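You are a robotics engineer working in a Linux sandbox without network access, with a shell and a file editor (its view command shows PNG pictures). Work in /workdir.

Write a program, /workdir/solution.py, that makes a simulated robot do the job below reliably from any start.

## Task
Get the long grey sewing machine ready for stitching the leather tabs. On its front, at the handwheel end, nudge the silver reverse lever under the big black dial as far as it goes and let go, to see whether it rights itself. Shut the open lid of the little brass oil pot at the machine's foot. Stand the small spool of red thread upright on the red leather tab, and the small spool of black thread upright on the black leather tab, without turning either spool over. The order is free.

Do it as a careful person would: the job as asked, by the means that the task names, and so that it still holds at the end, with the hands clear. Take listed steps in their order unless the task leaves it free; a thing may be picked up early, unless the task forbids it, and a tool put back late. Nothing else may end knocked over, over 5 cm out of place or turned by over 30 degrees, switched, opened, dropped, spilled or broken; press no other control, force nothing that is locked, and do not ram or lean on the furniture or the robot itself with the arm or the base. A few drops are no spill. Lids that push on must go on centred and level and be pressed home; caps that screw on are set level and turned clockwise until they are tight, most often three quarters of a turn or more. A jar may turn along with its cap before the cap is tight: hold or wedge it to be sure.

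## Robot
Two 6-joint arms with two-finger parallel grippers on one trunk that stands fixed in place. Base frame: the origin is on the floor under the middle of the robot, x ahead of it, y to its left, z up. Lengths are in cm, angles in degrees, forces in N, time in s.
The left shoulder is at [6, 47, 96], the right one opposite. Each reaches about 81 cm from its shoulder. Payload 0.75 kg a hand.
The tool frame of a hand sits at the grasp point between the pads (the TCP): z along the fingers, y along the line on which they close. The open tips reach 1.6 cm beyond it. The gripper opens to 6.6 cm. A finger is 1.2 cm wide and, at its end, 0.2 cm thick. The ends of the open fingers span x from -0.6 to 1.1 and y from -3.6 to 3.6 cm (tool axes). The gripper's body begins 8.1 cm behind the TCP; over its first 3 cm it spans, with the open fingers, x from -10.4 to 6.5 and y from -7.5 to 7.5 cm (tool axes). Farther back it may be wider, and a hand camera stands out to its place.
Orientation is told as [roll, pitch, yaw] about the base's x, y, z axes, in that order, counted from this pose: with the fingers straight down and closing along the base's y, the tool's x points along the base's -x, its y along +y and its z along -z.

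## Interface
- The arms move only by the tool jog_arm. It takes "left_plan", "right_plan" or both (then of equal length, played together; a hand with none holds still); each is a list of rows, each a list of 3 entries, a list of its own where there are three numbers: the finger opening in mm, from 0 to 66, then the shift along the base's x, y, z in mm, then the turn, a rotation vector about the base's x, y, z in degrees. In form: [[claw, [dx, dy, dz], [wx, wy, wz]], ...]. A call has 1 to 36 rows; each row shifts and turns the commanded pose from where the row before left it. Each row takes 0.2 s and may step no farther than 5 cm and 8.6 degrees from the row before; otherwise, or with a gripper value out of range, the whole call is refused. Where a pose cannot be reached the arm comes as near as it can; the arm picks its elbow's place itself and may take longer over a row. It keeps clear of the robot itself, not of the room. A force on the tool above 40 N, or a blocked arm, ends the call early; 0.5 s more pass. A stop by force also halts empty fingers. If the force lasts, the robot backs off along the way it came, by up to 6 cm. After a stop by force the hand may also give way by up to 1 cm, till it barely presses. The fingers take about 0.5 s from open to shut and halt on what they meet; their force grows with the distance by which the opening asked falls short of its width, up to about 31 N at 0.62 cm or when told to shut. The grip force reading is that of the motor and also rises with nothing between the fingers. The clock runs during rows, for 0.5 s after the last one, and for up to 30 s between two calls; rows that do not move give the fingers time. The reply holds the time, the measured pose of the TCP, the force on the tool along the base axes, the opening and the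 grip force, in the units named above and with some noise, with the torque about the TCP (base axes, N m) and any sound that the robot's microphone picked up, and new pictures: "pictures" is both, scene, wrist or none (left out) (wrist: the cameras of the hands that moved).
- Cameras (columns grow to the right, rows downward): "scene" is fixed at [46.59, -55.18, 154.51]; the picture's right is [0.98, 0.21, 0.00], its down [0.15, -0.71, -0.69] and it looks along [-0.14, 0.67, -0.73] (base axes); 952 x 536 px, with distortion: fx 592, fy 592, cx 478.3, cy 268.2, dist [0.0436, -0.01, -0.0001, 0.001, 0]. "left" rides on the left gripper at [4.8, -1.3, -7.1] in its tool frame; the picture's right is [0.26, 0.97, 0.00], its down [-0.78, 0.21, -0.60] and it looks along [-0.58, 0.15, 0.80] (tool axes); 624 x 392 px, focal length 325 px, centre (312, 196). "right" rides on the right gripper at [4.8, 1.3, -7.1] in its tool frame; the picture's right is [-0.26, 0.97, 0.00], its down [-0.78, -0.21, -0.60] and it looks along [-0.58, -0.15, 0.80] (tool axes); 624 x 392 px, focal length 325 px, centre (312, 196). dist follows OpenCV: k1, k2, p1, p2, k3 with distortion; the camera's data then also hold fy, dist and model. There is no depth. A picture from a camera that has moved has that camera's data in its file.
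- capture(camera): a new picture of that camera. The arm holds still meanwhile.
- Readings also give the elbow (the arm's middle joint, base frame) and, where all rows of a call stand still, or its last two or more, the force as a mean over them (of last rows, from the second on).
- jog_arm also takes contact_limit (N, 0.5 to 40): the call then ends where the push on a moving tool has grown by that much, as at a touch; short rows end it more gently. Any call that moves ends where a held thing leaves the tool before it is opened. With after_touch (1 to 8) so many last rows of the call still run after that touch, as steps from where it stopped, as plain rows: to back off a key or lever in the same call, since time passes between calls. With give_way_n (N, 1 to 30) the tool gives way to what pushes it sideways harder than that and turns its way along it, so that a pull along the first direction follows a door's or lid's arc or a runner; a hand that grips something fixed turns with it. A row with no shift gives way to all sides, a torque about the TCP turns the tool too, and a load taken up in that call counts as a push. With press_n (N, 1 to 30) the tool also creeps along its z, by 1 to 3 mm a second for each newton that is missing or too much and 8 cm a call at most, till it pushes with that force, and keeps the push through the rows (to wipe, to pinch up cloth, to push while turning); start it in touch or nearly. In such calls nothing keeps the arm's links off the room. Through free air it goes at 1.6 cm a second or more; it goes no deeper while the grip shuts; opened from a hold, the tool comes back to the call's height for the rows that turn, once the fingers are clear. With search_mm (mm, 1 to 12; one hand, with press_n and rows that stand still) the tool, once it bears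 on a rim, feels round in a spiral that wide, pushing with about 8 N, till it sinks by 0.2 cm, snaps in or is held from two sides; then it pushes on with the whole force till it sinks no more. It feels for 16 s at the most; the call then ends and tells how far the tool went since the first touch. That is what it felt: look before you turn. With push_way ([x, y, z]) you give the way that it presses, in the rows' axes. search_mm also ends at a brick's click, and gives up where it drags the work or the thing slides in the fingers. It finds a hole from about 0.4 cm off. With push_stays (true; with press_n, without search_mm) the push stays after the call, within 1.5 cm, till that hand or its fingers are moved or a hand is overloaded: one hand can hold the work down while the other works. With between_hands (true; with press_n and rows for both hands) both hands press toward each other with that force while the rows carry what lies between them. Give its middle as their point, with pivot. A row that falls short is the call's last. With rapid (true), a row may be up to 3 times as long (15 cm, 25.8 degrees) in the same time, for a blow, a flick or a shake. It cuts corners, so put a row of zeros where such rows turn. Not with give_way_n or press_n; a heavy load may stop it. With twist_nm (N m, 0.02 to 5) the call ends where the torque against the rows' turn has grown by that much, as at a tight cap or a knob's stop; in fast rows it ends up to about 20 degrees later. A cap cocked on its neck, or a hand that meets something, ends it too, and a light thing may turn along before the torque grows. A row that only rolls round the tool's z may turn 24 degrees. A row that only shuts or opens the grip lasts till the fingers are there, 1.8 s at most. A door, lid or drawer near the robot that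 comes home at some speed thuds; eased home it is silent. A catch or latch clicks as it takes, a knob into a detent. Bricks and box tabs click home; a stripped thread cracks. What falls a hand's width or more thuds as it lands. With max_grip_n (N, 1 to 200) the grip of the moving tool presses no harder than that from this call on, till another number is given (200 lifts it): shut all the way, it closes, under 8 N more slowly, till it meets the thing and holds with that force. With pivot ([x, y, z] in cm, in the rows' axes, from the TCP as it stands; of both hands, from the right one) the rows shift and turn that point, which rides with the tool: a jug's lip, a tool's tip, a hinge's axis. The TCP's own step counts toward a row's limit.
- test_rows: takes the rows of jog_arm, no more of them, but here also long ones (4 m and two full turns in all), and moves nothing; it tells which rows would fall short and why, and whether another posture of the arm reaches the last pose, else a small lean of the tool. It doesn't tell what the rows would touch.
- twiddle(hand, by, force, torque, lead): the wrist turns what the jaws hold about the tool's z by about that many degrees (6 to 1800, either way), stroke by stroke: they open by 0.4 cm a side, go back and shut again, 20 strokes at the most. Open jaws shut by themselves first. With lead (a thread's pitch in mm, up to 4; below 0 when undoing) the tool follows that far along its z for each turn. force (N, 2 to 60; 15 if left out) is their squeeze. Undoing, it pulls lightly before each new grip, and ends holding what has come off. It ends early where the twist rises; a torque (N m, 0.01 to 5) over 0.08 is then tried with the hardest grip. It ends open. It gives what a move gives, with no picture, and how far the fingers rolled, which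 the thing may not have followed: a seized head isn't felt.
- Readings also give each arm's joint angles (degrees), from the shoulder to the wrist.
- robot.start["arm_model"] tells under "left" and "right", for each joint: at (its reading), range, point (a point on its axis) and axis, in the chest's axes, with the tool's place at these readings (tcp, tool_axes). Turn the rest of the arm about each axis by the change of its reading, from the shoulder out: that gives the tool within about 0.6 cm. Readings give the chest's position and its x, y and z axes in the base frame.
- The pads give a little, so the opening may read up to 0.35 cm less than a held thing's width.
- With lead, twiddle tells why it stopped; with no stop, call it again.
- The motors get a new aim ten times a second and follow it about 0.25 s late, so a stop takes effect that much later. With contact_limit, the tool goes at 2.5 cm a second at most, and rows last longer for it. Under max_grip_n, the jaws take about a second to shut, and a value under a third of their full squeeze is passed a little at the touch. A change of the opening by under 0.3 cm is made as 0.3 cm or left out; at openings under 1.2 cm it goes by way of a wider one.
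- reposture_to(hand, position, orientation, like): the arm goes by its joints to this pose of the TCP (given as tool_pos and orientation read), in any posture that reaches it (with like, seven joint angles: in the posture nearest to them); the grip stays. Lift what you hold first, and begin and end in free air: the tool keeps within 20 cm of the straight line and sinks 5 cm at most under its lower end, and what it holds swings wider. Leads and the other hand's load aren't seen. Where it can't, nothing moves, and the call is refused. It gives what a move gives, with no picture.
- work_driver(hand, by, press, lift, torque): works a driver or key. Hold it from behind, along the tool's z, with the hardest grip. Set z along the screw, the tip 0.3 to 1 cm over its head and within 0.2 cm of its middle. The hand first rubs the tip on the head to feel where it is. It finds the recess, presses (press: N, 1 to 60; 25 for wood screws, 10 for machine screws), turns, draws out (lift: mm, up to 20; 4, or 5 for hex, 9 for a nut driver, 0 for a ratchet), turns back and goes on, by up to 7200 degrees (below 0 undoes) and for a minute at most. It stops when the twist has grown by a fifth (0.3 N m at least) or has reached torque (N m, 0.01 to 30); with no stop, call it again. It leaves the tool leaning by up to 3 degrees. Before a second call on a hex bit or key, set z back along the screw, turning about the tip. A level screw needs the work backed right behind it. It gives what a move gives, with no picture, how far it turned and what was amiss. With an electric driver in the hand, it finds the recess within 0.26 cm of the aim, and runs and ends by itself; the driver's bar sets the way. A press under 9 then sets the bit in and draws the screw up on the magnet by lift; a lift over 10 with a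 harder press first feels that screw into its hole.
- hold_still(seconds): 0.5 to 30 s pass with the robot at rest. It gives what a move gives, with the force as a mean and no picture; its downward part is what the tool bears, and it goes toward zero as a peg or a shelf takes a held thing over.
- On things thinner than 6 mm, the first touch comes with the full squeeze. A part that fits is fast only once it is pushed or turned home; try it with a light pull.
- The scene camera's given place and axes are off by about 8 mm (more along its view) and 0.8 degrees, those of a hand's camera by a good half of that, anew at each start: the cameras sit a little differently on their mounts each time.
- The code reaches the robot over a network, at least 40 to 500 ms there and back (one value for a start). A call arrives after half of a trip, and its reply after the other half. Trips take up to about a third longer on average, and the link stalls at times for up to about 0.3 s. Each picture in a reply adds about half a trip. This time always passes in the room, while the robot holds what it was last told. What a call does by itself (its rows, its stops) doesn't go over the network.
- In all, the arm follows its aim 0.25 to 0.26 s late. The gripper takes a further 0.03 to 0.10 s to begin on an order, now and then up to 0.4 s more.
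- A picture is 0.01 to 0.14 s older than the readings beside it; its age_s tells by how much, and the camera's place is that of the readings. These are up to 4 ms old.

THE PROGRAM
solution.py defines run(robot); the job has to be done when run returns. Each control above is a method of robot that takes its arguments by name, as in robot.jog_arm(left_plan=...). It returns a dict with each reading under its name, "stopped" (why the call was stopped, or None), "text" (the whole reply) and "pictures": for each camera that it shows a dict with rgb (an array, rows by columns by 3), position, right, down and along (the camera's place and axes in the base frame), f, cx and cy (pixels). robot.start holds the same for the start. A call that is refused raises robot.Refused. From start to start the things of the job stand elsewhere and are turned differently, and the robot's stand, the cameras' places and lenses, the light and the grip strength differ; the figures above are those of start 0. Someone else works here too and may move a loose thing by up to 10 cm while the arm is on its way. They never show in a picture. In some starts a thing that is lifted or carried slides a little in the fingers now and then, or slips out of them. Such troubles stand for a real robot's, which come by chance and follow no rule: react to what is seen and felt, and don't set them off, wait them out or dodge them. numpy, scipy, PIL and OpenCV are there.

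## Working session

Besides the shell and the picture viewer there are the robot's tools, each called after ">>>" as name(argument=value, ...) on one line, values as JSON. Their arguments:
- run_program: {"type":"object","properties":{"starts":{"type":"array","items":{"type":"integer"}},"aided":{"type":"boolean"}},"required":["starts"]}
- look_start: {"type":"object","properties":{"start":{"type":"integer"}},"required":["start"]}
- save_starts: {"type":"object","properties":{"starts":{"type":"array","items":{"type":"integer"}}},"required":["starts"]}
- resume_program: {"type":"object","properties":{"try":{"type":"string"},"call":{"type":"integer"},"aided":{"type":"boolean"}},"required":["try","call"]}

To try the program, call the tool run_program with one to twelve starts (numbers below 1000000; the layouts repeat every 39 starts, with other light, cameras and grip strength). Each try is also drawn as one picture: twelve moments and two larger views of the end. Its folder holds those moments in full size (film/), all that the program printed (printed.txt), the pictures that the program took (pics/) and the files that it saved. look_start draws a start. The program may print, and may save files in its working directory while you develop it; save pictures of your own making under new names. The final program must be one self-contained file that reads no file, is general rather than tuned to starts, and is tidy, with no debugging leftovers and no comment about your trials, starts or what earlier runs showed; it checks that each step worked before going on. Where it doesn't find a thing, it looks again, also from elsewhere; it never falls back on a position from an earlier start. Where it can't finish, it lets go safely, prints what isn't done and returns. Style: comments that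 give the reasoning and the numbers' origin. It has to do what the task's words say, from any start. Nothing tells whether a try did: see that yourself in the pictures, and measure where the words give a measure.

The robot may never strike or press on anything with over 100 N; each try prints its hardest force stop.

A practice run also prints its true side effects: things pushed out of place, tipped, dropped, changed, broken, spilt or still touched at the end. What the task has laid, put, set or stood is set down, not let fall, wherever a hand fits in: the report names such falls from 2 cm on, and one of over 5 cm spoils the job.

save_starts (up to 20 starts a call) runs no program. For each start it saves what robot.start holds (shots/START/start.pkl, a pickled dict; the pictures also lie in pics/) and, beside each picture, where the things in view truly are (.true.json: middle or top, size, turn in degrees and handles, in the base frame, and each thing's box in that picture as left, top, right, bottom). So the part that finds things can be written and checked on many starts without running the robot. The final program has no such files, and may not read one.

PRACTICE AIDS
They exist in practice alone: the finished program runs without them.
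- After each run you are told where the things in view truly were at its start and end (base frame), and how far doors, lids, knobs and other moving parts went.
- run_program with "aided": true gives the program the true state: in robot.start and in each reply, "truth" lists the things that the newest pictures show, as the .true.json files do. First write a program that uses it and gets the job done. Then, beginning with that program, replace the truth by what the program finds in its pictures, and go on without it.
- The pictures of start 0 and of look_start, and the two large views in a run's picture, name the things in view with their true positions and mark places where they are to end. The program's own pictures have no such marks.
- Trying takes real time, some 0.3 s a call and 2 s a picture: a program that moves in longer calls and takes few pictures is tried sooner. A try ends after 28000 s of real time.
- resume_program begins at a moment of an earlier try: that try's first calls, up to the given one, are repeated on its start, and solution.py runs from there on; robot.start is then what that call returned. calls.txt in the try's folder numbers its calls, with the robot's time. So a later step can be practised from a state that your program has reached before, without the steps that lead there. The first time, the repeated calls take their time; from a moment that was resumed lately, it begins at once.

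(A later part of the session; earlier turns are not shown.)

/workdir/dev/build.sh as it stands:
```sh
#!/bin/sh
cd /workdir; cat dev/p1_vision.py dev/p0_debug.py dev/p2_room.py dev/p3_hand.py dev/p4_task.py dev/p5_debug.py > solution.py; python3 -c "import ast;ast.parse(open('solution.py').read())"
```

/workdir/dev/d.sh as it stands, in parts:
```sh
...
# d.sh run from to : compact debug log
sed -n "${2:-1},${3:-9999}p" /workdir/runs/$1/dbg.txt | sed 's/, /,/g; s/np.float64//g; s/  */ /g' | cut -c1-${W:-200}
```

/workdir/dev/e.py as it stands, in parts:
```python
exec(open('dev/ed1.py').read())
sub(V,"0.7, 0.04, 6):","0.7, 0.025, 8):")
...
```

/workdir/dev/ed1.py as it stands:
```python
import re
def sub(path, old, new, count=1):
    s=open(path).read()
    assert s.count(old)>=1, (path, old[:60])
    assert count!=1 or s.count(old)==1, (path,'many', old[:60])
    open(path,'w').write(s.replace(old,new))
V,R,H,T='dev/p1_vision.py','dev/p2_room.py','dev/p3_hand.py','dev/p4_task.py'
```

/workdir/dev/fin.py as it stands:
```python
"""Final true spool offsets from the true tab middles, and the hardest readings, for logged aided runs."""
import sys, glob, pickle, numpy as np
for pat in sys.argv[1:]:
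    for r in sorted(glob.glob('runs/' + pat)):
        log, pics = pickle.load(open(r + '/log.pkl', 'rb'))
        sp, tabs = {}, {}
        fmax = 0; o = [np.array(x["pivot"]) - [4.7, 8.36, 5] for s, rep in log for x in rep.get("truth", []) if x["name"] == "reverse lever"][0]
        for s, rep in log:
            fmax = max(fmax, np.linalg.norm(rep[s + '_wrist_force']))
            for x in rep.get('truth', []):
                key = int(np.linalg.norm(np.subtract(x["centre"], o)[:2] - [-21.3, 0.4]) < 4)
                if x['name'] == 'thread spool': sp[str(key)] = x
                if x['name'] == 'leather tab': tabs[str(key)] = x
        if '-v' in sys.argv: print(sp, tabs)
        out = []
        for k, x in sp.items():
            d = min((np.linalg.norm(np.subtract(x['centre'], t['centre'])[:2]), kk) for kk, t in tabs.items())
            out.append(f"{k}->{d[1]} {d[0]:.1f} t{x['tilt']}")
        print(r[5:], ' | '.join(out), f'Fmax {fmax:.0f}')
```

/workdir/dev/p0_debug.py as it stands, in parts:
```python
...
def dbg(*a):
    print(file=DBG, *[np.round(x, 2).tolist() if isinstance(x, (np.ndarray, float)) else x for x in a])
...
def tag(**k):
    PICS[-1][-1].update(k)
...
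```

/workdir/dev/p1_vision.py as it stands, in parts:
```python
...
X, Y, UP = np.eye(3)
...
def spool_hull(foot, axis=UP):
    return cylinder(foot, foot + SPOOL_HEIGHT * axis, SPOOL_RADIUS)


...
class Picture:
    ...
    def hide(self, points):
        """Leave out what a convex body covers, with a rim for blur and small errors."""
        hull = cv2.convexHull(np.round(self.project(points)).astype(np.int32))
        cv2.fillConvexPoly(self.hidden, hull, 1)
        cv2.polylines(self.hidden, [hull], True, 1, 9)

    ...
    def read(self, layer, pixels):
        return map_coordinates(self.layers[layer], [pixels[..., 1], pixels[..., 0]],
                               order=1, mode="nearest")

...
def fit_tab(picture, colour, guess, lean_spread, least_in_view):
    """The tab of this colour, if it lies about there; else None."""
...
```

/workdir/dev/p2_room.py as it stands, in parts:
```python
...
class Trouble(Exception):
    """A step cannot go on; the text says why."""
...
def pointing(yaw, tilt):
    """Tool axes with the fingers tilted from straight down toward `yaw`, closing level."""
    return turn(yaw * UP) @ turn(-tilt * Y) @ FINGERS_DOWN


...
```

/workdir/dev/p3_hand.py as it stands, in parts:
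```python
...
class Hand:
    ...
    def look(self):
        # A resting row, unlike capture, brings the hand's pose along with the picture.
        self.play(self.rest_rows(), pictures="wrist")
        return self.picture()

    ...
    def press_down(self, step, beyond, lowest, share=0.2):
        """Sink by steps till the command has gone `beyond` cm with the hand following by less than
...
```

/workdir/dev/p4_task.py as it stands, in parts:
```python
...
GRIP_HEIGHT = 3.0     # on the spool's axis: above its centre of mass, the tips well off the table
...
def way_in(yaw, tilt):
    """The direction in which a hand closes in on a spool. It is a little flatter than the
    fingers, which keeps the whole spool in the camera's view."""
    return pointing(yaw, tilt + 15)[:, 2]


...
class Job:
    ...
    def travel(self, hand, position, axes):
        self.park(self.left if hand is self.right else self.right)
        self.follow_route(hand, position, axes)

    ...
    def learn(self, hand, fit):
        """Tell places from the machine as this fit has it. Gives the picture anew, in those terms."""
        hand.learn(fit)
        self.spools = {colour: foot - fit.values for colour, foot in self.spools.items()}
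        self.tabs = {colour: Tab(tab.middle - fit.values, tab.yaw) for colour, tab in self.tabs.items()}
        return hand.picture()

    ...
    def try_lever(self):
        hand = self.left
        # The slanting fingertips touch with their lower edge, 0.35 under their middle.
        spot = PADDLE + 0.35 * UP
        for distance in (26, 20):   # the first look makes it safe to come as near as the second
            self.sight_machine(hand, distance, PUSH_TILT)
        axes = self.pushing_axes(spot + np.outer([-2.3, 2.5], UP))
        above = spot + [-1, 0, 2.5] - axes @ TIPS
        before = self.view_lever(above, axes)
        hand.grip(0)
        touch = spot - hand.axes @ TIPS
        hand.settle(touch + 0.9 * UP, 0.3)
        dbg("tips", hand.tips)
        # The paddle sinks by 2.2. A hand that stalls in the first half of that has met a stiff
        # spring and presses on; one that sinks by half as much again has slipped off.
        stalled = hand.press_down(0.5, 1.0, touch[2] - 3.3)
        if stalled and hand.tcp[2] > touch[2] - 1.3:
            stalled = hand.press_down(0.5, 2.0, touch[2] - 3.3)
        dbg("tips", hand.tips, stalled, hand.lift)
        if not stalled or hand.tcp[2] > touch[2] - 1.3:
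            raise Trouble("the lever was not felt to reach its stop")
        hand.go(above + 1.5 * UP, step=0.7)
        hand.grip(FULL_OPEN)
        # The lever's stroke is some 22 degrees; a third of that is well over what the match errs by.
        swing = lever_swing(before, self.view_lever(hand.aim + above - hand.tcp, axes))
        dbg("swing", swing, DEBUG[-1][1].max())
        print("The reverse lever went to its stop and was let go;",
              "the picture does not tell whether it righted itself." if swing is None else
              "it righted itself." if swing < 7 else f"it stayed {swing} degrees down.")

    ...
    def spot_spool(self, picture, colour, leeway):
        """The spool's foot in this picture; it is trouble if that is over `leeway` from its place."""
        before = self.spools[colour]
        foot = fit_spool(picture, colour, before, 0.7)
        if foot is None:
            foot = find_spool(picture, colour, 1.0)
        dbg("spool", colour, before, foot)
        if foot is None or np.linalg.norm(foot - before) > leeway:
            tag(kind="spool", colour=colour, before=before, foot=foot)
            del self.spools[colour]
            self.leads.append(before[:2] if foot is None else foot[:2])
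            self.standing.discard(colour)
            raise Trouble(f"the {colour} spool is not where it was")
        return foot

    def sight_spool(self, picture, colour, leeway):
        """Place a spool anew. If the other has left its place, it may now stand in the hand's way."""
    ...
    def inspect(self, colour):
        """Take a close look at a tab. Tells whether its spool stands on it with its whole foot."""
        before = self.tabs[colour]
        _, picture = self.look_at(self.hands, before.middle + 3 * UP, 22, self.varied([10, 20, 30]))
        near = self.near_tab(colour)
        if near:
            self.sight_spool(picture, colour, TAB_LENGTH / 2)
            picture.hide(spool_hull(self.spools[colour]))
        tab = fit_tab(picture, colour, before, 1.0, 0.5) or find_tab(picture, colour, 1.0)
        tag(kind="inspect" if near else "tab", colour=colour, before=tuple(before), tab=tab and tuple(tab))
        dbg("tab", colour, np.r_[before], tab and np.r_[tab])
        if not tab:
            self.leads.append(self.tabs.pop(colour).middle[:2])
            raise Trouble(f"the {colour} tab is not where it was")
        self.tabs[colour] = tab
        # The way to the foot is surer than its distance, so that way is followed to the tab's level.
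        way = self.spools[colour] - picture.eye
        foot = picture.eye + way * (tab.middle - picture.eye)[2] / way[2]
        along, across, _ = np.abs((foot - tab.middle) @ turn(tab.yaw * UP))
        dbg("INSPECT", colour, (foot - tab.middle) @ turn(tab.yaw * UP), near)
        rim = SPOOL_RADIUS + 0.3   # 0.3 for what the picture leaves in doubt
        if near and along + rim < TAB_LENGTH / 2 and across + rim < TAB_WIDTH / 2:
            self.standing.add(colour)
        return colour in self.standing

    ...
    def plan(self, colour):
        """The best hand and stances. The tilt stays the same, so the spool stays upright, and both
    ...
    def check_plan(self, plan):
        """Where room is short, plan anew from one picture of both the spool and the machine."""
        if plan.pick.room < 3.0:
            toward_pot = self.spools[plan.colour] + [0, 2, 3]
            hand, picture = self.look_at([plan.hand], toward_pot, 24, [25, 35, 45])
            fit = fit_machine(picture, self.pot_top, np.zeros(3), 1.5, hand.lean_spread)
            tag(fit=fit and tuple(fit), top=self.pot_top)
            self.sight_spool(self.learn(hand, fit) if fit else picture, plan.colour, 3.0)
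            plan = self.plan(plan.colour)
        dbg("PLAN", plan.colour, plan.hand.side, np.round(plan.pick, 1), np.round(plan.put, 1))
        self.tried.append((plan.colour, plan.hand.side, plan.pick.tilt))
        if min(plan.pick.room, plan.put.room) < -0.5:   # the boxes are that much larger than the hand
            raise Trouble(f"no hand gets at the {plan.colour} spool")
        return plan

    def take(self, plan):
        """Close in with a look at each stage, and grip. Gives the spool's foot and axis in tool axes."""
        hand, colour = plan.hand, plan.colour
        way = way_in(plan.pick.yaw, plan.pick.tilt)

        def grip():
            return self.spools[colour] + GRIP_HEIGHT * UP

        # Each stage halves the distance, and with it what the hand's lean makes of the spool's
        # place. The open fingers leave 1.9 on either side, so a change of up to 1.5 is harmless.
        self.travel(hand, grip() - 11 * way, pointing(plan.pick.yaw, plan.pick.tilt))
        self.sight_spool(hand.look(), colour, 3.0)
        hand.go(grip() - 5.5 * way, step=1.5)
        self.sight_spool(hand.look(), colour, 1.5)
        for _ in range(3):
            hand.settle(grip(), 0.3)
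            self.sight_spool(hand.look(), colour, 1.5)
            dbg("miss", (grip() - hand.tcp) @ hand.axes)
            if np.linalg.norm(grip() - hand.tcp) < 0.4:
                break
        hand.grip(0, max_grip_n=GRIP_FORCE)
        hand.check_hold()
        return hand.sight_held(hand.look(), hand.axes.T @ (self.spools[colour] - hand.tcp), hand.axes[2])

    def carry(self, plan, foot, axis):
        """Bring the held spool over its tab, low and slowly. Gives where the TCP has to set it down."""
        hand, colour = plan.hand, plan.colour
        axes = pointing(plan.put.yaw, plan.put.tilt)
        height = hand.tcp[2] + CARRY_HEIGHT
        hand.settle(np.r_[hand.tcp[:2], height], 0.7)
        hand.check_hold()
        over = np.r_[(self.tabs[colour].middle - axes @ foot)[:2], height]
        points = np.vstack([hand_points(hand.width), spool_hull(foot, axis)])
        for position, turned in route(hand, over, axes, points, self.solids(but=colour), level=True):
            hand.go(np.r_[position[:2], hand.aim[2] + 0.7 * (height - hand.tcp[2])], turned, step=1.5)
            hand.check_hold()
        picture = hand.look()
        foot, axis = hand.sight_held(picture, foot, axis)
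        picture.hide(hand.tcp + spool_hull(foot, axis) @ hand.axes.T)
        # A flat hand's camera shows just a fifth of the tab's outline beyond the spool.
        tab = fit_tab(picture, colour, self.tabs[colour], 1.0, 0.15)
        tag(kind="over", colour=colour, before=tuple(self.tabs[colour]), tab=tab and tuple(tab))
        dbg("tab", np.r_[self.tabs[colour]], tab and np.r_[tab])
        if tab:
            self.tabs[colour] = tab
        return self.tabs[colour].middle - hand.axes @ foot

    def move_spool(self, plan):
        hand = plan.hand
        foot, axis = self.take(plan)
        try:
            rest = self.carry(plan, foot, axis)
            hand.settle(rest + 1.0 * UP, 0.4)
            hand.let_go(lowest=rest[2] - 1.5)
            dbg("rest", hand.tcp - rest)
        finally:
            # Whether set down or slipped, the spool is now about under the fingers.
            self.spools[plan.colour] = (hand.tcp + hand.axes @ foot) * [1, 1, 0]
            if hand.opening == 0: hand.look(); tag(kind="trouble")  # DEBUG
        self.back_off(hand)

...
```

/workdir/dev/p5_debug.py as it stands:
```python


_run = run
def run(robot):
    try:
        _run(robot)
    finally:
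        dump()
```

```bash
cd /workdir && cat > dev/e3.py <<'EOF'
exec(open('dev/ed1.py').read())
sub(T, '''        # The paddle sinks by 2.2. A hand that stalls in the first half of that has met a stiff
        # spring and presses on; one that sinks by half as much again has slipped off.
        stalled = hand.press_down(0.5, 1.0, touch[2] - 3.3)
        if stalled and hand.tcp[2] > touch[2] - 1.3:
            stalled = hand.press_down(0.5, 2.0, touch[2] - 3.3)
        dbg("tips", hand.tips, stalled, hand.lift)
        if not stalled or hand.tcp[2] > touch[2] - 1.3:
''', '''        # The paddle sinks by 2.2. A hand that stalls in about the first half of that has met a stiff
        # spring and presses on. One that sinks by 4, more than the arm's give explains, has slipped off.
        halfway, too_low = touch[2] - 1.3, touch[2] - 4.0
        stalled = hand.press_down(0.5, 1.0, too_low)
        if stalled and hand.tcp[2] > halfway:
            stalled = hand.press_down(0.5, 2.0, too_low)
        dbg("tips", hand.tips, stalled, hand.lift)
        if not stalled or hand.tcp[2] > halfway:
''')
sub(T, '''        if foot is None or np.linalg.norm(foot - before) > leeway:
            tag(kind="spool", colour=colour, before=before, foot=foot)
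            del self.spools[colour]
            self.leads.append(before[:2] if foot is None else foot[:2])
            self.standing.discard(colour)
            raise Trouble(f"the {colour} spool is not where it was")
        return foot
''', '''        if foot is not None and np.linalg.norm(foot - before) < leeway:
            return foot
        tag(kind="spool", colour=colour, before=before, foot=foot)
        self.standing.discard(colour)
        if foot is None:
            self.leads.append(self.spools.pop(colour)[:2])
        else:
            self.spools[colour] = foot
        raise Trouble(f"the {colour} spool is not where it was expected")
''')
sub(T, '''            self.sight_spool(self.learn(hand, fit) if fit else picture, plan.colour, 3.0)
''', '''            self.sight_spool(self.learn(hand, fit) if fit else picture, plan.colour, np.inf)
''')
sub(T, '''            raise Trouble(f"the {colour} tab is not where it was")
''', '''            raise Trouble(f"the {colour} tab is not where it was expected")
''')
sub(T, '''    def take(self, plan):
''', '''    def resight_tab(self, picture, colour, least_in_view):
        """Place a tab anew if the picture allows. The look after the spool is set down is the check."""
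        tab = fit_tab(picture, colour, self.tabs[colour], 1.0, least_in_view)
        tag(kind="over", colour=colour, before=tuple(self.tabs[colour]), tab=tab and tuple(tab))
        dbg("tab", least_in_view, np.r_[self.tabs[colour]], tab and np.r_[tab])
        self.tabs[colour] = tab or self.tabs[colour]

    def preview_tab(self, plan):
        """Look at the tab in the posture that will set the spool down: the hand's error is that one's."""
        colour, (_, _, yaw, tilt) = plan.colour, plan.put
        position = self.tabs[colour].middle + GRIP_HEIGHT * UP - 11 * way_in(yaw, tilt)
        try:
            self.travel(plan.hand, position, pointing(yaw, tilt))
        except OutOfReach:
            return
        picture = plan.hand.look()
        for foot in self.spools.values():
            picture.hide(spool_hull(foot))
        self.resight_tab(picture, colour, 0.5)

    def take(self, plan):
''')
sub(T, '''        # A flat hand's camera shows just a fifth of the tab's outline beyond the spool.
        tab = fit_tab(picture, colour, self.tabs[colour], 1.0, 0.15)
        tag(kind="over", colour=colour, before=tuple(self.tabs[colour]), tab=tab and tuple(tab))
        dbg("tab", np.r_[self.tabs[colour]], tab and np.r_[tab])
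        if tab:
            self.tabs[colour] = tab
        return''', '''        self.resight_tab(picture, colour, 0.25)
        return''')
sub(T, '''        hand = plan.hand
        foot, axis = self.take(plan)
''', '''        hand = plan.hand
        if plan.put.tilt >= 35:   # so flat, its camera will see little of the tab past the spool
            self.preview_tab(plan)
        foot, axis = self.take(plan)
''')
EOF
python3 dev/e3.py && sh dev/build.sh && awk 'length>105{print FILENAME": "FNR": "length}' dev/p[1-4]_*.py; grep -h "^PLAN" runs/01[1236]*/dbg.txt | awk '{print $3, $NF}' | sort | uniq -c; grep -l "PLAN.* [345][05].0\]$" runs/01[1236]*/dbg.txt | xargs grep -H "PLAN.* \(35\|40\|45\|50\|55\).0\]$"; python3 dev/fin.py '01[1236]*'
```

```text
dev/p1_vision.py: 376: 113
dev/p1_vision.py: 421: 120
dev/p3_hand.py: 150: 118
dev/p4_task.py: 281: 159
dev/p4_task.py: 322: 107
dev/p4_task.py: 378: 106
      1 left 20.0]
      3 right 15.0]
     22 right 20.0]
      6 right 25.0]
      4 right 30.0]
      6 right 35.0]
     10 right 40.0]
      4 right 45.0]
      5 right 50.0]
      1 right 55.0]
runs/011_start12/dbg.txt:PLAN black right [2.9, 3.4, 45.0, 40.0] [3.0, 14.5, 56.5, 40.0]
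runs/011_start12/dbg.txt:PLAN red right [2.6, 4.6, 31.4, 35.0] [2.7, 21.7, 55.0, 35.0]
runs/011_start14/dbg.txt:PLAN black right [2.6, 2.8, 43.0, 45.0] [2.8, 8.0, 48.4, 45.0]
runs/011_start14/dbg.txt:PLAN black right [3.0, 3.8, 56.6, 35.0] [3.0, 7.3, 63.7, 35.0]
runs/011_start5/dbg.txt:PLAN black right [2.8, 5.0, 54.8, 40.0] [3.0, 13.6, 66.2, 40.0]
runs/011_start5/dbg.txt:PLAN red right [2.4, 3.4, 53.8, 50.0] [2.5, 24.5, 77.1, 50.0]
runs/011_start5/dbg.txt:PLAN red right [2.7, 4.8, 34.6, 40.0] [2.6, 24.2, 72.2, 40.0]
runs/012_start17/dbg.txt:PLAN black right [3.0, 3.1, 44.2, 35.0] [3.0, 13.5, 64.4, 35.0]
runs/012_start19/dbg.txt:PLAN black right [3.0, 5.6, 59.5, 35.0] [3.0, 13.3, 66.6, 35.0]
runs/012_start24/dbg.txt:PLAN black right [2.8, 3.3, 21.2, 40.0] [2.8, 3.3, 45.8, 40.0]
runs/013_start39/dbg.txt:PLAN black right [2.7, 3.3, 23.1, 50.0] [2.7, 15.9, 44.7, 50.0]
runs/013_start44/dbg.txt:PLAN black right [2.9, 5.2, 54.7, 40.0] [2.9, 13.6, 66.1, 40.0]
runs/013_start44/dbg.txt:PLAN red right [2.5, 3.7, 53.6, 50.0] [2.4, 14.6, 82.2, 50.0]
runs/013_start44/dbg.txt:PLAN black right [2.9, 4.5, 55.1, 35.0] [2.9, 13.4, 66.3, 35.0]
runs/013_start47/dbg.txt:PLAN red right [2.7, 3.0, 56.3, 45.0] [2.6, 20.1, 64.8, 45.0]
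runs/013_start48/dbg.txt:PLAN black right [2.6, 3.4, 58.6, 40.0] [2.6, 12.2, 84.7, 40.0]
runs/013_start48/dbg.txt:PLAN red right [1.8, 2.1, 17.2, 50.0] [2.4, 8.8, 12.5, 50.0]
runs/013_start49/dbg.txt:PLAN red right [0.7, 1.0, 20.4, 55.0] [2.4, 16.4, 7.1, 55.0]
runs/013_start50/dbg.txt:PLAN black right [2.8, 3.7, 53.6, 40.0] [2.9, 14.2, 62.1, 40.0]
runs/013_start50/dbg.txt:PLAN red right [2.7, 3.5, 41.4, 40.0] [2.7, 13.3, 69.1, 40.0]
runs/013_start57/dbg.txt:PLAN black right [0.1, 0.5, 49.9, 40.0] [2.8, 9.9, 79.6, 40.0]
runs/013_start59/dbg.txt:PLAN red right [2.6, 3.2, 56.1, 45.0] [2.6, 13.3, 68.6, 45.0]
runs/013_start79/dbg.txt:PLAN black right [2.7, 9.4, 51.7, 40.0] [2.9, 14.2, 61.3, 40.0]
runs/013_start82/dbg.txt:PLAN black right [3.0, 3.4, 48.3, 35.0] [2.9, 4.7, 66.2, 35.0]
runs/016_start37/dbg.txt:PLAN black right [2.2, 3.0, 18.3, 45.0] [2.6, 12.8, 32.6, 45.0]
runs/016_start37/dbg.txt:PLAN black right [2.5, 3.0, 17.5, 50.0] [2.6, 12.4, 32.2, 50.0]
011_start12 0->0 0.5 t0 | 1->1 0.2 t2 Fmax 33
011_start13 0->0 0.3 t0 | 1->1 0.6 t3 Fmax 27
011_start14 0->0 0.5 t0 | 1->1 0.3 t2 Fmax 34
011_start3 0->0 0.3 t0 | 1->1 0.2 t2 Fmax 26
011_start5 0->0 0.1 t0 | 1->1 0.2 t2 Fmax 30
011_start7 0->0 0.2 t0 | 1->1 0.1 t2 Fmax 24
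012_start15 0->0 0.6 t0 | 1->1 0.2 t2 Fmax 24
012_start16 0->0 0.1 t0 | 1->1 0.4 t3 Fmax 27
012_start17 0->0 0.5 t0 | 1->1 0.2 t2 Fmax 24
012_start19 0->0 0.1 t0 | 1->1 0.2 t2 Fmax 31
012_start21 0->0 0.3 t0 | 1->1 0.3 t2 Fmax 29
012_start22 0->0 0.2 t0 | 1->1 0.3 t2 Fmax 23
012_start23 0->0 0.2 t0 | 1->1 0.3 t3 Fmax 27
012_start24 0->0 0.5 t0 | 1->1 0.6 t2 Fmax 24
012_start25 0->0 0.4 t0 | 1->1 0.1 t2 Fmax 25
013_start39 0->0 0.1 t0 | 1->1 0.4 t2 Fmax 23
013_start44 0->0 0.2 t0 | 1->1 0.2 t2 Fmax 27
013_start47 0->0 0.1 t0 | 1->1 0.2 t2 Fmax 23
013_start48 0->0 1.3 t0 | 1->1 0.9 t2 Fmax 23
013_start49 0->0 0.6 t0 | 1->1 0.2 t2 Fmax 27
013_start50 0->0 0.6 t0 | 1->1 0.2 t2 Fmax 29
013_start57 0->0 0.2 t0 | 1->1 0.4 t3 Fmax 27
013_start59 0->0 1.1 t0 | 1->1 0.4 t2 Fmax 26
013_start79 0->0 0.2 t0 | 1->1 0.4 t2 Fmax 29
013_start80 0->0 0.2 t0 | 1->1 0.7 t3 Fmax 34
013_start82 0->0 0.3 t0 | 1->1 0.2 t3 Fmax 31
013_start84 0->0 0.3 t0 | 1->1 0.4 t2 Fmax 24
016_start37 0->0 0.2 t0 | 1->1 1.4 t3 Fmax 27
```

>>> run_program(starts=[37,48,59,5,49,57], aided=true)

```text
start 37: the program ran to its end; ended at 216 s after 130 calls; force stops 0; side effects: none; picture: runs/017_start37/film.png
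truly, at the start (base frame, cm): reverse lever middle [57.8, 12.5, 87.1], turned to -0.0 degrees (shut 0.0, open 22.0); oil reservoir lid middle [58.3, 5.1, 91.2], turned to 110.0 degrees (shut 0.0, open 110.0); thread spool middle [48.7, -9.2, 84.1], turned -165.0 degrees; leather tab middle [38.7, -22.3, 82.1], turned 165.0 degrees; thread spool middle [50.1, 1.2, 84.1], turned -53.0 degrees; leather tab middle [37.0, 2.0, 82.3], turned -180.0 degrees; stitch length dial middle [59.8, 12.5, 92.5], turned to 60.0 degrees (shut 0.0, open 120.0); wound bobbin middle [67.2, 27.9, 105.0], turned 90.0 degrees; winder tension knob middle [69.6, 18.4, 107.7], turned to 90.0 degrees (shut 0.0, open 180.0); thin cord middle [58.7, 21.1, 82.8]; thin cord middle [59.1, 19.8, 83.0]; thin cord middle [58.7, 21.5, 82.9]; thin cord middle [58.9, 20.4, 82.9]; thin cord middle [58.8, 20.1, 82.7]; thin cord middle [59.2, 18.7, 82.8]; thin cord middle [58.6, 20.6, 82.5]
truly, at the end (base frame, cm): reverse lever middle [57.8, 12.5, 87.1], turned to -0.0 degrees (shut 0.0, open 22.0); oil reservoir lid middle [58.3, 1.5, 88.6], turned to -0.0 degrees (shut 0.0, open 110.0); thread spool middle [38.8, -21.9, 84.4], turned -169.0 degrees; leather tab middle [38.7, -22.3, 82.1], turned 165.0 degrees; thread spool middle [36.9, 2.5, 84.6], turned -38.0 degrees; leather tab middle [37.1, 2.0, 82.3], turned 179.0 degrees; loose elastic cord middle [49.4, 54.5, 82.1]; loose elastic cord middle [49.6, 59.2, 82.2]; thread tension knob middle [60.6, 68.6, 96.7], turned to 120.0 degrees (shut 0.0, open 240.0); wound bobbin middle [67.2, 27.9, 105.0], turned 90.0 degrees; bobbin winder latch middle [68.7, 30.0, 105.0], turned to 0.0 degrees (shut 0.0, open 46.0)
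truly, parts that move: reverse lever turns from 0 (shut) to 22 (open) degrees: -0 at the start, -0 to 22 on the way, -0 at the end; oil reservoir lid turns from 0 (shut) to 110 (open) degrees: 110 at the start, -0 to 110 on the way, -0 at the end; stitch length dial turns from 0 (shut) to 120 (open) degrees: 60 at the start, 60 to 60 on the way, 60 at the end; winder tension knob turns from 0 (shut) to 180 (open) degrees: 90 at the start, 90 to 90 on the way, 90 at the end; bobbin winder latch turns from 0 (shut) to 46 (open) degrees: 0 at the start, 0 to 0 on the way, 0 at the end; handwheel turns from 0 (shut) to 360 (open) degrees: 0 at the start, 0 to 0 on the way, 0 at the end; machine power switch turns from -12 (shut) to 12 (open) degrees: -12 at the start, -12 to -12 on the way, -12 at the end; thread tension knob turns from 0 (shut) to 240 (open) degrees: 120 at the start, 120 to 120 on the way, 120 at the end
The reverse lever went to its stop and was let go; it righted itself.
The oil pot is shut.
Trouble: the black spool is not where it was expected.
Both spools stand on their tabs.
The machine is ready.

start 48: the program ran to its end; ended at 217 s after 139 calls; force stops 0; side effects: none; picture: runs/017_start48/film.png
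truly, at the start (base frame, cm): reverse lever middle [52.8, 7.5, 87.1], turned to -0.0 degrees (shut 0.0, open 22.0); oil reservoir lid middle [53.3, 0.1, 91.2], turned to 110.0 degrees (shut 0.0, open 110.0); thread spool middle [52.7, -11.9, 84.1], turned 114.0 degrees; leather tab middle [33.4, -17.0, 82.1], turned -173.0 degrees; thread spool middle [50.5, -16.9, 84.1], turned -20.0 degrees; leather tab middle [32.0, -3.0, 82.3], turned -180.0 degrees; thread take-up lever middle [56.4, 67.1, 100.9], turned to 0.0 degrees (shut 0.0, open 45.0); thread tension knob middle [55.6, 63.6, 96.7], turned to 120.0 degrees (shut 0.0, open 240.0); walking foot screw middle [61.0, 72.1, 105.5], turned to 120.0 degrees (shut 0.0, open 240.0); foot pressure screw middle [61.9, 70.2, 106.7], turned to 120.0 degrees (shut 0.0, open 240.0); air valve ball middle [36.9, 83.2, 82.0], slid to -0.0 (shut 0.0, open 0.2); loose elastic cord middle [44.6, 54.2, 82.2]; loose elastic cord middle [44.4, 49.6, 82.1]; handwheel middle [61.2, -11.2, 98.4], turned to 0.0 degrees (shut 0.0, open 360.0); presser foot middle [63.1, 71.6, 85.8], slid to 0.79 (shut 0.0, open 1.1); bobbin slide plate middle [60.4, 75.1, 82.1], slid to 0.0 (shut 0.0, open 5.0)
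truly, at the end (base frame, cm): reverse lever middle [52.8, 7.5, 87.1], turned to -0.0 degrees (shut 0.0, open 22.0); oil reservoir lid middle [53.3, -3.5, 88.6], turned to -0.0 degrees (shut 0.0, open 110.0); thread spool middle [33.5, -16.5, 84.4], turned 131.0 degrees; leather tab middle [33.4, -17.0, 82.1], turned -173.0 degrees; thread spool middle [32.6, -3.3, 84.6], turned 10.0 degrees; leather tab middle [32.1, -3.0, 82.3], turned 180.0 degrees; loose elastic cord middle [44.4, 49.6, 82.1]; loose elastic cord middle [44.6, 54.2, 82.2]; thread tension knob middle [55.6, 63.6, 96.7], turned to 120.0 degrees (shut 0.0, open 240.0); foot pressure screw middle [61.9, 70.2, 106.7], turned to 120.0 degrees (shut 0.0, open 240.0); wound bobbin middle [62.2, 22.9, 105.0], turned 90.0 degrees; bobbin winder latch middle [63.7, 25.0, 105.0], turned to 0.0 degrees (shut 0.0, open 46.0)
truly, parts that move: reverse lever turns from 0 (shut) to 22 (open) degrees: -0 at the start, -0 to 22 on the way, -0 at the end; oil reservoir lid turns from 0 (shut) to 110 (open) degrees: 110 at the start, -0 to 110 on the way, -0 at the end; thread take-up lever turns from 0 (shut) to 45 (open) degrees: 0 at the start, 0 to 0 on the way, 0 at the end; thread tension knob turns from 0 (shut) to 240 (open) degrees: 120 at the start, 120 to 120 on the way, 120 at the end; walking foot screw turns from 0 (shut) to 240 (open) degrees: 120 at the start, 120 to 120 on the way, 120 at the end; foot pressure screw turns from 0 (shut) to 240 (open) degrees: 120 at the start, 120 to 120 on the way, 120 at the end; air valve ball slides from 0 (shut) to 2 (open) mm: -0 at the start, -0 to -0 on the way, -0 at the end; handwheel turns from 0 (shut) to 360 (open) degrees: 0 at the start, 0 to 0 on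 the way, 0 at the end
The reverse lever went to its stop and was let go; it righted itself.
The oil pot is shut.
Trouble: the red spool is not where it was expected.
Both spools stand on their tabs.
The machine is ready.

start 59: the program ran to its end; ended at 192 s after 127 calls; force stops 0; side effects: none; picture: runs/017_start59/film.png
truly, at the start (base frame, cm): reverse lever middle [52.8, 7.5, 87.1], turned to -0.0 degrees (shut 0.0, open 22.0); oil reservoir lid middle [53.3, 0.1, 91.2], turned to 110.0 degrees (shut 0.0, open 110.0); thread spool middle [54.1, -18.0, 84.1], turned -113.0 degrees; leather tab middle [34.0, -19.9, 82.1], turned -68.0 degrees; thread spool middle [40.4, -27.8, 84.1], turned -171.0 degrees; leather tab middle [32.0, -3.0, 82.3], turned -180.0 degrees; stitch length dial middle [54.8, 7.5, 92.5], turned to 60.0 degrees (shut 0.0, open 120.0); handwheel middle [61.2, -11.2, 98.4], turned to 0.0 degrees (shut 0.0, open 360.0); winder tension knob middle [64.6, 13.4, 107.7], turned to 90.0 degrees (shut 0.0, open 180.0); thin cord middle [54.2, 13.7, 82.8]; thin cord middle [54.1, 14.8, 83.0]; thin cord middle [54.1, 14.2, 82.7]; thin cord middle [54.3, 13.8, 82.7]; thin cord middle [53.8, 15.1, 82.7]; thin cord middle [53.9, 15.4, 82.9]; thin cord middle [54.3, 13.6, 82.5]
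truly, at the end (base frame, cm): reverse lever middle [52.8, 7.5, 87.1], turned to -0.0 degrees (shut 0.0, open 22.0); oil reservoir lid middle [53.3, -3.5, 88.6], turned to -0.0 degrees (shut 0.0, open 110.0); thread spool middle [33.6, -19.5, 84.4], turned -100.0 degrees; leather tab middle [34.0, -19.9, 82.1], turned -68.0 degrees; thread spool middle [32.0, -2.7, 84.6], turned -140.0 degrees; leather tab middle [32.2, -2.8, 82.3], turned 180.0 degrees
truly, parts that move: reverse lever turns from 0 (shut) to 22 (open) degrees: -0 at the start, -0 to 22 on the way, -0 at the end; oil reservoir lid turns from 0 (shut) to 110 (open) degrees: 110 at the start, -0 to 110 on the way, -0 at the end; stitch length dial turns from 0 (shut) to 120 (open) degrees: 60 at the start, 60 to 60 on the way, 60 at the end; handwheel turns from 0 (shut) to 360 (open) degrees: 0 at the start, 0 to 0 on the way, 0 at the end; winder tension knob turns from 0 (shut) to 180 (open) degrees: 90 at the start, 90 to 90 on the way, 90 at the end; bobbin winder latch turns from 0 (shut) to 46 (open) degrees: 0 at the start, 0 to 0 on the way, 0 at the end; machine power switch turns from -12 (shut) to 12 (open) degrees: -12 at the start, -12 to -12 on the way, -12 at the end; thread tension knob turns from 0 (shut) to 240 (open) degrees: 120 at the start, 120 to 120 on the way, 120 at the end
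The reverse lever went to its stop and was let go; it righted itself.
The oil pot is shut.
Both spools stand on their tabs.
The machine is ready.

start 5: the program ran to its end; ended at 211 s after 139 calls; force stops 0; side effects: none; picture: runs/017_start5/film.png
truly, at the start (base frame, cm): reverse lever middle [52.8, 22.5, 87.1], turned to -0.0 degrees (shut 0.0, open 22.0); oil reservoir lid middle [53.3, 15.1, 91.2], turned to 110.0 degrees (shut 0.0, open 110.0); thread spool middle [59.1, -3.3, 84.1], turned -86.0 degrees; leather tab middle [34.8, -16.1, 82.1], turned 75.0 degrees; thread spool middle [43.9, 7.0, 84.1], turned 148.0 degrees; leather tab middle [32.0, 12.0, 82.3], turned -180.0 degrees; thread tension knob middle [55.6, 78.6, 96.7], turned to 120.0 degrees (shut 0.0, open 240.0); loose elastic cord middle [44.6, 69.2, 82.2]; loose elastic cord middle [44.4, 64.5, 82.1]; handwheel middle [61.2, 3.8, 98.4], turned to 0.0 degrees (shut 0.0, open 360.0); presser foot middle [63.1, 86.6, 85.8], slid to 0.79 (shut 0.0, open 1.1); stitch length dial middle [54.8, 22.5, 92.5], turned to 60.0 degrees (shut 0.0, open 120.0); bobbin slide plate middle [60.4, 90.0, 82.1], slid to 0.0 (shut 0.0, open 5.0)
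truly, at the end (base frame, cm): reverse lever middle [52.8, 22.5, 87.1], turned to -0.0 degrees (shut 0.0, open 22.0); oil reservoir lid middle [53.3, 11.5, 88.6], turned to -0.0 degrees (shut 0.0, open 110.0); thread spool middle [34.9, -15.7, 84.4], turned -99.0 degrees; leather tab middle [34.8, -16.1, 82.1], turned 74.0 degrees; thread spool middle [32.1, 12.2, 84.6], turned 158.0 degrees; leather tab middle [32.0, 11.9, 82.3], turned 179.0 degrees; wound bobbin middle [62.2, 37.9, 105.0], turned 90.0 degrees; bobbin winder latch middle [63.7, 40.0, 105.0], turned to 0.0 degrees (shut 0.0, open 46.0); loose elastic cord middle [44.4, 64.5, 82.1]; winder tension knob middle [64.6, 28.4, 107.7], turned to 90.0 degrees (shut 0.0, open 180.0); thin cord middle [53.2, 34.4, 82.7]; thin cord middle [53.4, 34.1, 82.7]; thin cord middle [53.3, 34.4, 82.4]; thin cord middle [53.3, 34.1, 82.4]; stitch length dial middle [54.8, 22.5, 92.5], turned to 60.0 degrees (shut 0.0, open 120.0); loose elastic cord middle [44.6, 69.2, 82.2]
truly, parts that move: reverse lever turns from 0 (shut) to 22 (open) degrees: -0 at the start, -0 to 22 on the way, -0 at the end; oil reservoir lid turns from 0 (shut) to 110 (open) degrees: 110 at the start, -0 to 110 on the way, -0 at the end; thread tension knob turns from 0 (shut) to 240 (open) degrees: 120 at the start, 120 to 120 on the way, 120 at the end; handwheel turns from 0 (shut) to 360 (open) degrees: 0 at the start, 0 to 0 on the way, 0 at the end; presser foot slides from 0 (shut) to 11 (open) mm: 7.9 at the start, 7.9 to 7.9 on the way, 7.9 at the end; stitch length dial turns from 0 (shut) to 120 (open) degrees: 60 at the start, 60 to 60 on the way, 60 at the end; bobbin slide plate slides from 0 (shut) to 50 (open) mm: 0 at the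 start, 0 to 0 on the way, 0 at the end; winder tension knob turns from 0 (shut) to 180 (open) degrees: 90 at the start, 90 to 90 on the way, 90 at the end
The reverse lever went to its stop and was let go; it righted itself.
The oil pot is shut.
Trouble: the red spool is not where it was expected.
Both spools stand on their tabs.
The machine is ready.

start 49: the program ran to its end; ended at 187 s after 122 calls; force stops 0; side effects: none; picture: runs/017_start49/film.png
truly, at the start (base frame, cm): reverse lever middle [52.8, 17.5, 87.1], turned to -0.0 degrees (shut 0.0, open 22.0); oil reservoir lid middle [53.3, 10.1, 91.2], turned to 110.0 degrees (shut 0.0, open 110.0); thread spool middle [56.4, -4.0, 84.1], turned -122.0 degrees; leather tab middle [38.9, -16.8, 82.1], turned 17.0 degrees; thread spool middle [36.3, -5.7, 84.1], turned 173.0 degrees; leather tab middle [32.0, 7.0, 82.3], turned -180.0 degrees; thread take-up lever middle [56.4, 77.1, 100.9], turned to 0.0 degrees (shut 0.0, open 45.0); thread tension knob middle [55.6, 73.6, 96.7], turned to 120.0 degrees (shut 0.0, open 240.0); loose elastic cord middle [44.6, 64.2, 82.2]; loose elastic cord middle [44.4, 59.5, 82.1]; handwheel middle [61.2, -1.2, 98.4], turned to 0.0 degrees (shut 0.0, open 360.0); presser foot middle [63.1, 81.6, 85.8], slid to 0.79 (shut 0.0, open 1.1); bobbin slide plate middle [60.4, 85.0, 82.1], slid to 0.0 (shut 0.0, open 5.0); stitch length dial middle [54.8, 17.5, 92.5], turned to 60.0 degrees (shut 0.0, open 120.0)
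truly, at the end (base frame, cm): reverse lever middle [52.8, 17.5, 87.1], turned to -0.0 degrees (shut 0.0, open 22.0); oil reservoir lid middle [53.3, 6.5, 88.6], turned to -0.0 degrees (shut 0.0, open 110.0); thread spool middle [38.4, -16.5, 84.4], turned -136.0 degrees; leather tab middle [38.9, -16.8, 82.1], turned 16.0 degrees; leather tab middle [32.0, 7.0, 82.3], turned 180.0 degrees; wound bobbin middle [62.2, 32.9, 105.0], turned 90.0 degrees; bobbin winder latch middle [63.7, 35.0, 105.0], turned to 0.0 degrees (shut 0.0, open 46.0); thin cord middle [53.2, 29.4, 82.7]; thin cord middle [53.3, 29.4, 82.4]; thin cord middle [53.4, 29.1, 82.7]; thin cord middle [53.3, 29.1, 82.4]; winder tension knob middle [64.6, 23.4, 107.7], turned to 90.0 degrees (shut 0.0, open 180.0); thin cord middle [53.3, 28.7, 82.2]; thin cord middle [53.5, 28.7, 82.4]; thin cord middle [53.6, 27.7, 82.6]; thin cord middle [53.7, 27.8, 82.5]
truly, parts that move: reverse lever turns from 0 (shut) to 22 (open) degrees: -0 at the start, -0 to 22 on the way, -0 at the end; oil reservoir lid turns from 0 (shut) to 110 (open) degrees: 110 at the start, -0 to 110 on the way, -0 at the end; thread take-up lever turns from 0 (shut) to 45 (open) degrees: 0 at the start, 0 to 0 on the way, 0 at the end; thread tension knob turns from 0 (shut) to 240 (open) degrees: 120 at the start, 120 to 120 on the way, 120 at the end; handwheel turns from 0 (shut) to 360 (open) degrees: 0 at the start, 0 to 0 on the way, 0 at the end; presser foot slides from 0 (shut) to 11 (open) mm: 7.9 at the start, 7.9 to 7.9 on the way, 7.9 at the end; bobbin slide plate slides from 0 (shut) to 50 (open) mm: 0 at the start, 0 to 0 on the way, 0 at the end; stitch length dial turns from 0 (shut) to 120 (open) degrees: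 60 at the start, 60 to 60 on the way, 60 at the end
The reverse lever went to its stop and was let go; it righted itself.
The oil pot is shut.
Both spools stand on their tabs.
The machine is ready.

start 57: the program ran to its end; ended at 235 s after 129 calls; force stops 0; side effects: none; picture: runs/017_start57/film.png
truly, at the start (base frame, cm): reverse lever middle [52.8, 17.5, 87.1], turned to -0.0 degrees (shut 0.0, open 22.0); oil reservoir lid middle [53.3, 10.1, 91.2], turned to 110.0 degrees (shut 0.0, open 110.0); thread spool middle [31.8, -10.7, 84.1], turned 49.0 degrees; leather tab middle [34.1, -19.1, 82.1], turned -163.0 degrees; thread spool middle [53.5, 0.3, 84.1], turned 103.0 degrees; leather tab middle [32.0, 7.0, 82.3], turned -180.0 degrees; stitch length dial middle [54.8, 17.5, 92.5], turned to 60.0 degrees (shut 0.0, open 120.0); handwheel middle [61.2, -1.2, 98.4], turned to 0.0 degrees (shut 0.0, open 360.0); winder tension knob middle [64.6, 23.4, 107.7], turned to 90.0 degrees (shut 0.0, open 180.0); thin cord middle [54.2, 23.7, 82.8]; thin cord middle [54.1, 24.8, 83.0]; thin cord middle [54.3, 23.8, 82.7]; thin cord middle [54.1, 24.2, 82.7]; thin cord middle [54.6, 22.7, 82.5]; thin cord middle [54.4, 22.9, 82.3]; thin cord middle [54.3, 23.6, 82.5]
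truly, at the end (base frame, cm): reverse lever middle [52.8, 17.5, 87.1], turned to -0.0 degrees (shut 0.0, open 22.0); oil reservoir lid middle [53.3, 6.5, 88.6], turned to -0.0 degrees (shut 0.0, open 110.0); thread spool middle [34.3, -19.0, 84.4], turned 38.0 degrees; leather tab middle [34.1, -19.1, 82.1], turned -163.0 degrees; thread spool middle [32.1, 7.9, 84.6], turned 136.0 degrees; leather tab middle [32.0, 7.1, 82.3], turned -179.0 degrees; wound bobbin middle [62.2, 32.9, 105.0], turned 90.0 degrees; thin cord middle [53.2, 29.4, 82.7]; thin cord middle [53.3, 29.4, 82.4]; thin cord middle [53.4, 29.1, 82.7]; thin cord middle [53.3, 29.1, 82.4]; winder tension knob middle [64.6, 23.4, 107.7], turned to 90.0 degrees (shut 0.0, open 180.0); thin cord middle [53.3, 28.7, 82.2]; thin cord middle [53.5, 28.7, 82.4]; thin cord middle [53.6, 27.7, 82.6]; thin cord middle [53.7, 27.8, 82.5]
truly, parts that move: reverse lever turns from 0 (shut) to 22 (open) degrees: -0 at the start, -0 to 22 on the way, -0 at the end; oil reservoir lid turns from 0 (shut) to 110 (open) degrees: 110 at the start, -0 to 110 on the way, -0 at the end; stitch length dial turns from 0 (shut) to 120 (open) degrees: 60 at the start, 60 to 60 on the way, 60 at the end; handwheel turns from 0 (shut) to 360 (open) degrees: 0 at the start, 0 to 0 on the way, 0 at the end; winder tension knob turns from 0 (shut) to 180 (open) degrees: 90 at the start, 90 to 90 on the way, 90 at the end; machine power switch turns from -12 (shut) to 12 (open) degrees: -12 at the start, -12 to -12 on the way, -12 at the end; bobbin winder latch turns from 0 (shut) to 46 (open) degrees: 0 at the start, 0 to 0 on the way, 0 at the end
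The reverse lever went to its stop and was let go; it righted itself.
The oil pot is shut.
Both spools stand on their tabs.
The machine is ready.
```

```bash
cd /workdir && python3 dev/fin.py '017*'; for s in 37 48 59 5 49 57; do echo == $s; grep -E "^(PLAN|tab 0|TROUBLE|spool|INSPECT|rest)" runs/017_start$s/dbg.txt | sed 's/, /,/g' | grep -v "^spool" | cut -c1-140; done
```

```text
017_start37 0->0 0.4 t0 | 1->1 0.5 t3 Fmax 32
017_start48 0->0 0.5 t0 | 1->1 0.6 t1 Fmax 23
017_start49 0->0 0.6 t0 | 1->1 0.2 t3 Fmax 25
017_start5 0->0 0.4 t0 | 1->1 0.3 t2 Fmax 29
017_start57 0->0 0.2 t0 | 1->1 0.8 t3 Fmax 27
017_start59 0->0 0.6 t0 | 1->1 0.2 t2 Fmax 27
== 37
INSPECT red [14.78,-5.82,-0.0] False
PLAN red right [3.0,5.9,42.0,20.0] [3.0,18.8,37.4,20.0]
tab 0.25 [-19.82,-22.93,0.55,75.29] [-19.41,-23.34,0.77,73.91]
rest [-0.1,0.04,0.01]
INSPECT red [0.42,-0.1,0.0] True
INSPECT black [0.21,-12.05,-0.0] False
PLAN black right [2.6,3.1,28.5,45.0] [2.6,12.7,33.0,45.0]
tab 0.5 [-21.83,0.91,1.0,90.37] [-20.29,-0.7,0.55,87.71]
TROUBLE the black spool is not where it was expected
INSPECT black [-2.8,-13.19,0.0] False
PLAN black right [2.7,3.1,35.7,35.0] [3.0,11.8,57.5,35.0]
tab 0.5 [-21.36,0.87,1.06,89.45] [-20.79,0.44,0.95,88.16]
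tab 0.25 [-20.79,0.44,0.95,88.16] [-20.66,0.9,0.87,89.79]
rest [0.09,0.25,-0.17]
INSPECT black [0.52,0.11,0.0] True
INSPECT red [0.55,-0.07,-0.0] True
== 48
INSPECT black [-14.09,-18.01,0.0] False
PLAN black right [2.6,3.5,58.5,40.0] [2.6,12.2,84.7,40.0]
tab 0.5 [-20.92,0.15,0.14,89.72] [-20.92,-1.29,-0.34,89.71]
tab 0.25 [-20.92,-1.29,-0.34,89.71] [-21.04,-0.99,-0.12,90.87]
rest [0.13,0.2,-0.11]
INSPECT black [-0.34,-0.43,-0.0] True
INSPECT red [2.08,-19.37,0.0] False
PLAN red right [1.8,2.1,17.2,50.0] [2.4,7.5,12.4,50.0]
tab 0.5 [-19.54,-13.72,0.17,96.97] [-20.86,-12.27,0.29,98.96]
TROUBLE the red spool is not where it was expected
INSPECT red [-1.28,-18.86,-0.0] False
PLAN red right [2.2,2.5,57.3,45.0] [2.6,10.4,72.6,45.0]
tab 0.5 [-19.59,-13.62,0.19,96.99] [-20.26,-13.54,-0.65,97.82]
tab 0.25 [-20.26,-13.54,-0.65,97.82] None
rest [-0.1,-0.04,0.41]
INSPECT red [0.68,-0.23,-0.0] True
INSPECT black [-0.35,-0.47,-0.0] True
== 59
INSPECT black [-23.56,-7.54,0.0] False
PLAN black right [3.0,13.6,29.0,20.0] [3.0,13.4,59.0,20.0]
tab 0.25 [-21.55,0.41,0.68,90.22] [-21.29,0.54,0.96,90.07]
rest [-0.13,-0.07,-0.31]
INSPECT black [-0.01,0.27,0.0] True
INSPECT red [18.27,-5.55,-0.0] False
PLAN red right [2.6,3.6,55.8,45.0] [2.6,13.1,68.5,45.0]
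tab 0.5 [-19.39,-16.16,0.38,21.58] [-19.69,-14.8,1.25,23.55]
tab 0.25 [-19.69,-14.8,1.25,23.55] None
rest [0.05,0.08,-0.08]
INSPECT red [-0.4,0.44,0.0] True
INSPECT black [0.02,0.27,-0.0] True
== 5
INSPECT black [-4.86,-11.23,-0.0] False
PLAN black right [2.8,4.9,54.8,40.0] [3.0,13.6,66.3,40.0]
tab 0.5 [-21.19,0.27,0.23,89.9] [-21.7,0.39,0.28,90.94]
tab 0.25 [-21.7,0.39,0.28,90.94] [-21.34,0.84,-0.03,92.43]
rest [-0.03,0.05,-0.28]
INSPECT black [0.25,0.03,-0.0] True
INSPECT red [-20.2,-17.62,0.0] False
PLAN red right [2.5,3.5,53.9,50.0] [2.5,24.9,77.1,50.0]
tab 0.5 [-18.27,-27.68,-0.25,164.97] [-19.03,-27.41,-0.21,165.75]
TROUBLE the red spool is not where it was expected
INSPECT red [-11.62,-21.96,-0.0] False
PLAN red right [1.5,2.0,32.2,50.0] [2.6,21.9,22.2,50.0]
tab 0.5 [-18.31,-27.41,0.39,165.03] [-18.26,-26.82,0.6,165.15]
tab 0.25 [-18.26,-26.82,0.6,165.15] None
rest [0.12,0.13,0.05]
INSPECT red [-0.1,-0.21,-0.0] True
INSPECT black [0.23,-0.0,0.0] True
== 49
INSPECT black [-12.5,-4.17,0.0] False
PLAN black right [3.0,14.4,53.6,25.0] [3.0,12.9,64.2,25.0]
tab 0.25 [-21.16,0.22,0.3,89.39] [-21.12,0.37,0.32,90.66]
rest [-0.24,-0.17,-0.34]
INSPECT black [-0.11,0.31,-0.0] True
INSPECT red [6.86,-19.29,0.0] False
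PLAN red right [0.7,1.0,20.4,55.0] [2.3,16.1,7.1,55.0]
tab 0.5 [-13.89,-23.49,0.13,106.09] [-13.65,-22.94,0.87,106.48]
tab 0.25 [-13.65,-22.94,0.87,106.48] [-14.39,-23.05,0.85,106.58]
rest [-0.01,-0.05,-0.34]
INSPECT red [0.5,0.68,0.0] True
INSPECT black [-0.11,0.31,-0.0] True
== 57
INSPECT red [8.18,0.18,0.0] False
PLAN red right [3.0,18.2,54.0,20.0] [3.0,19.3,44.2,20.0]
tab 0.25 [-18.58,-25.97,-0.04,107.69] [-19.0,-25.84,0.24,107.6]
rest [0.13,0.22,0.01]
INSPECT red [0.05,0.05,-0.0] True
INSPECT black [-6.35,-20.52,0.0] False
PLAN black right [0.1,0.5,49.9,40.0] [2.8,9.7,79.4,40.0]
tab 0.5 [-21.57,-0.02,1.4,88.26] [-21.82,0.59,0.57,91.22]
tab 0.25 [-21.82,0.59,0.57,91.22] [-21.56,0.83,0.67,91.22]
rest [0.12,0.33,-0.14]
INSPECT black [0.61,-0.09,0.0] True
INSPECT red [0.07,0.01,-0.0] True
```

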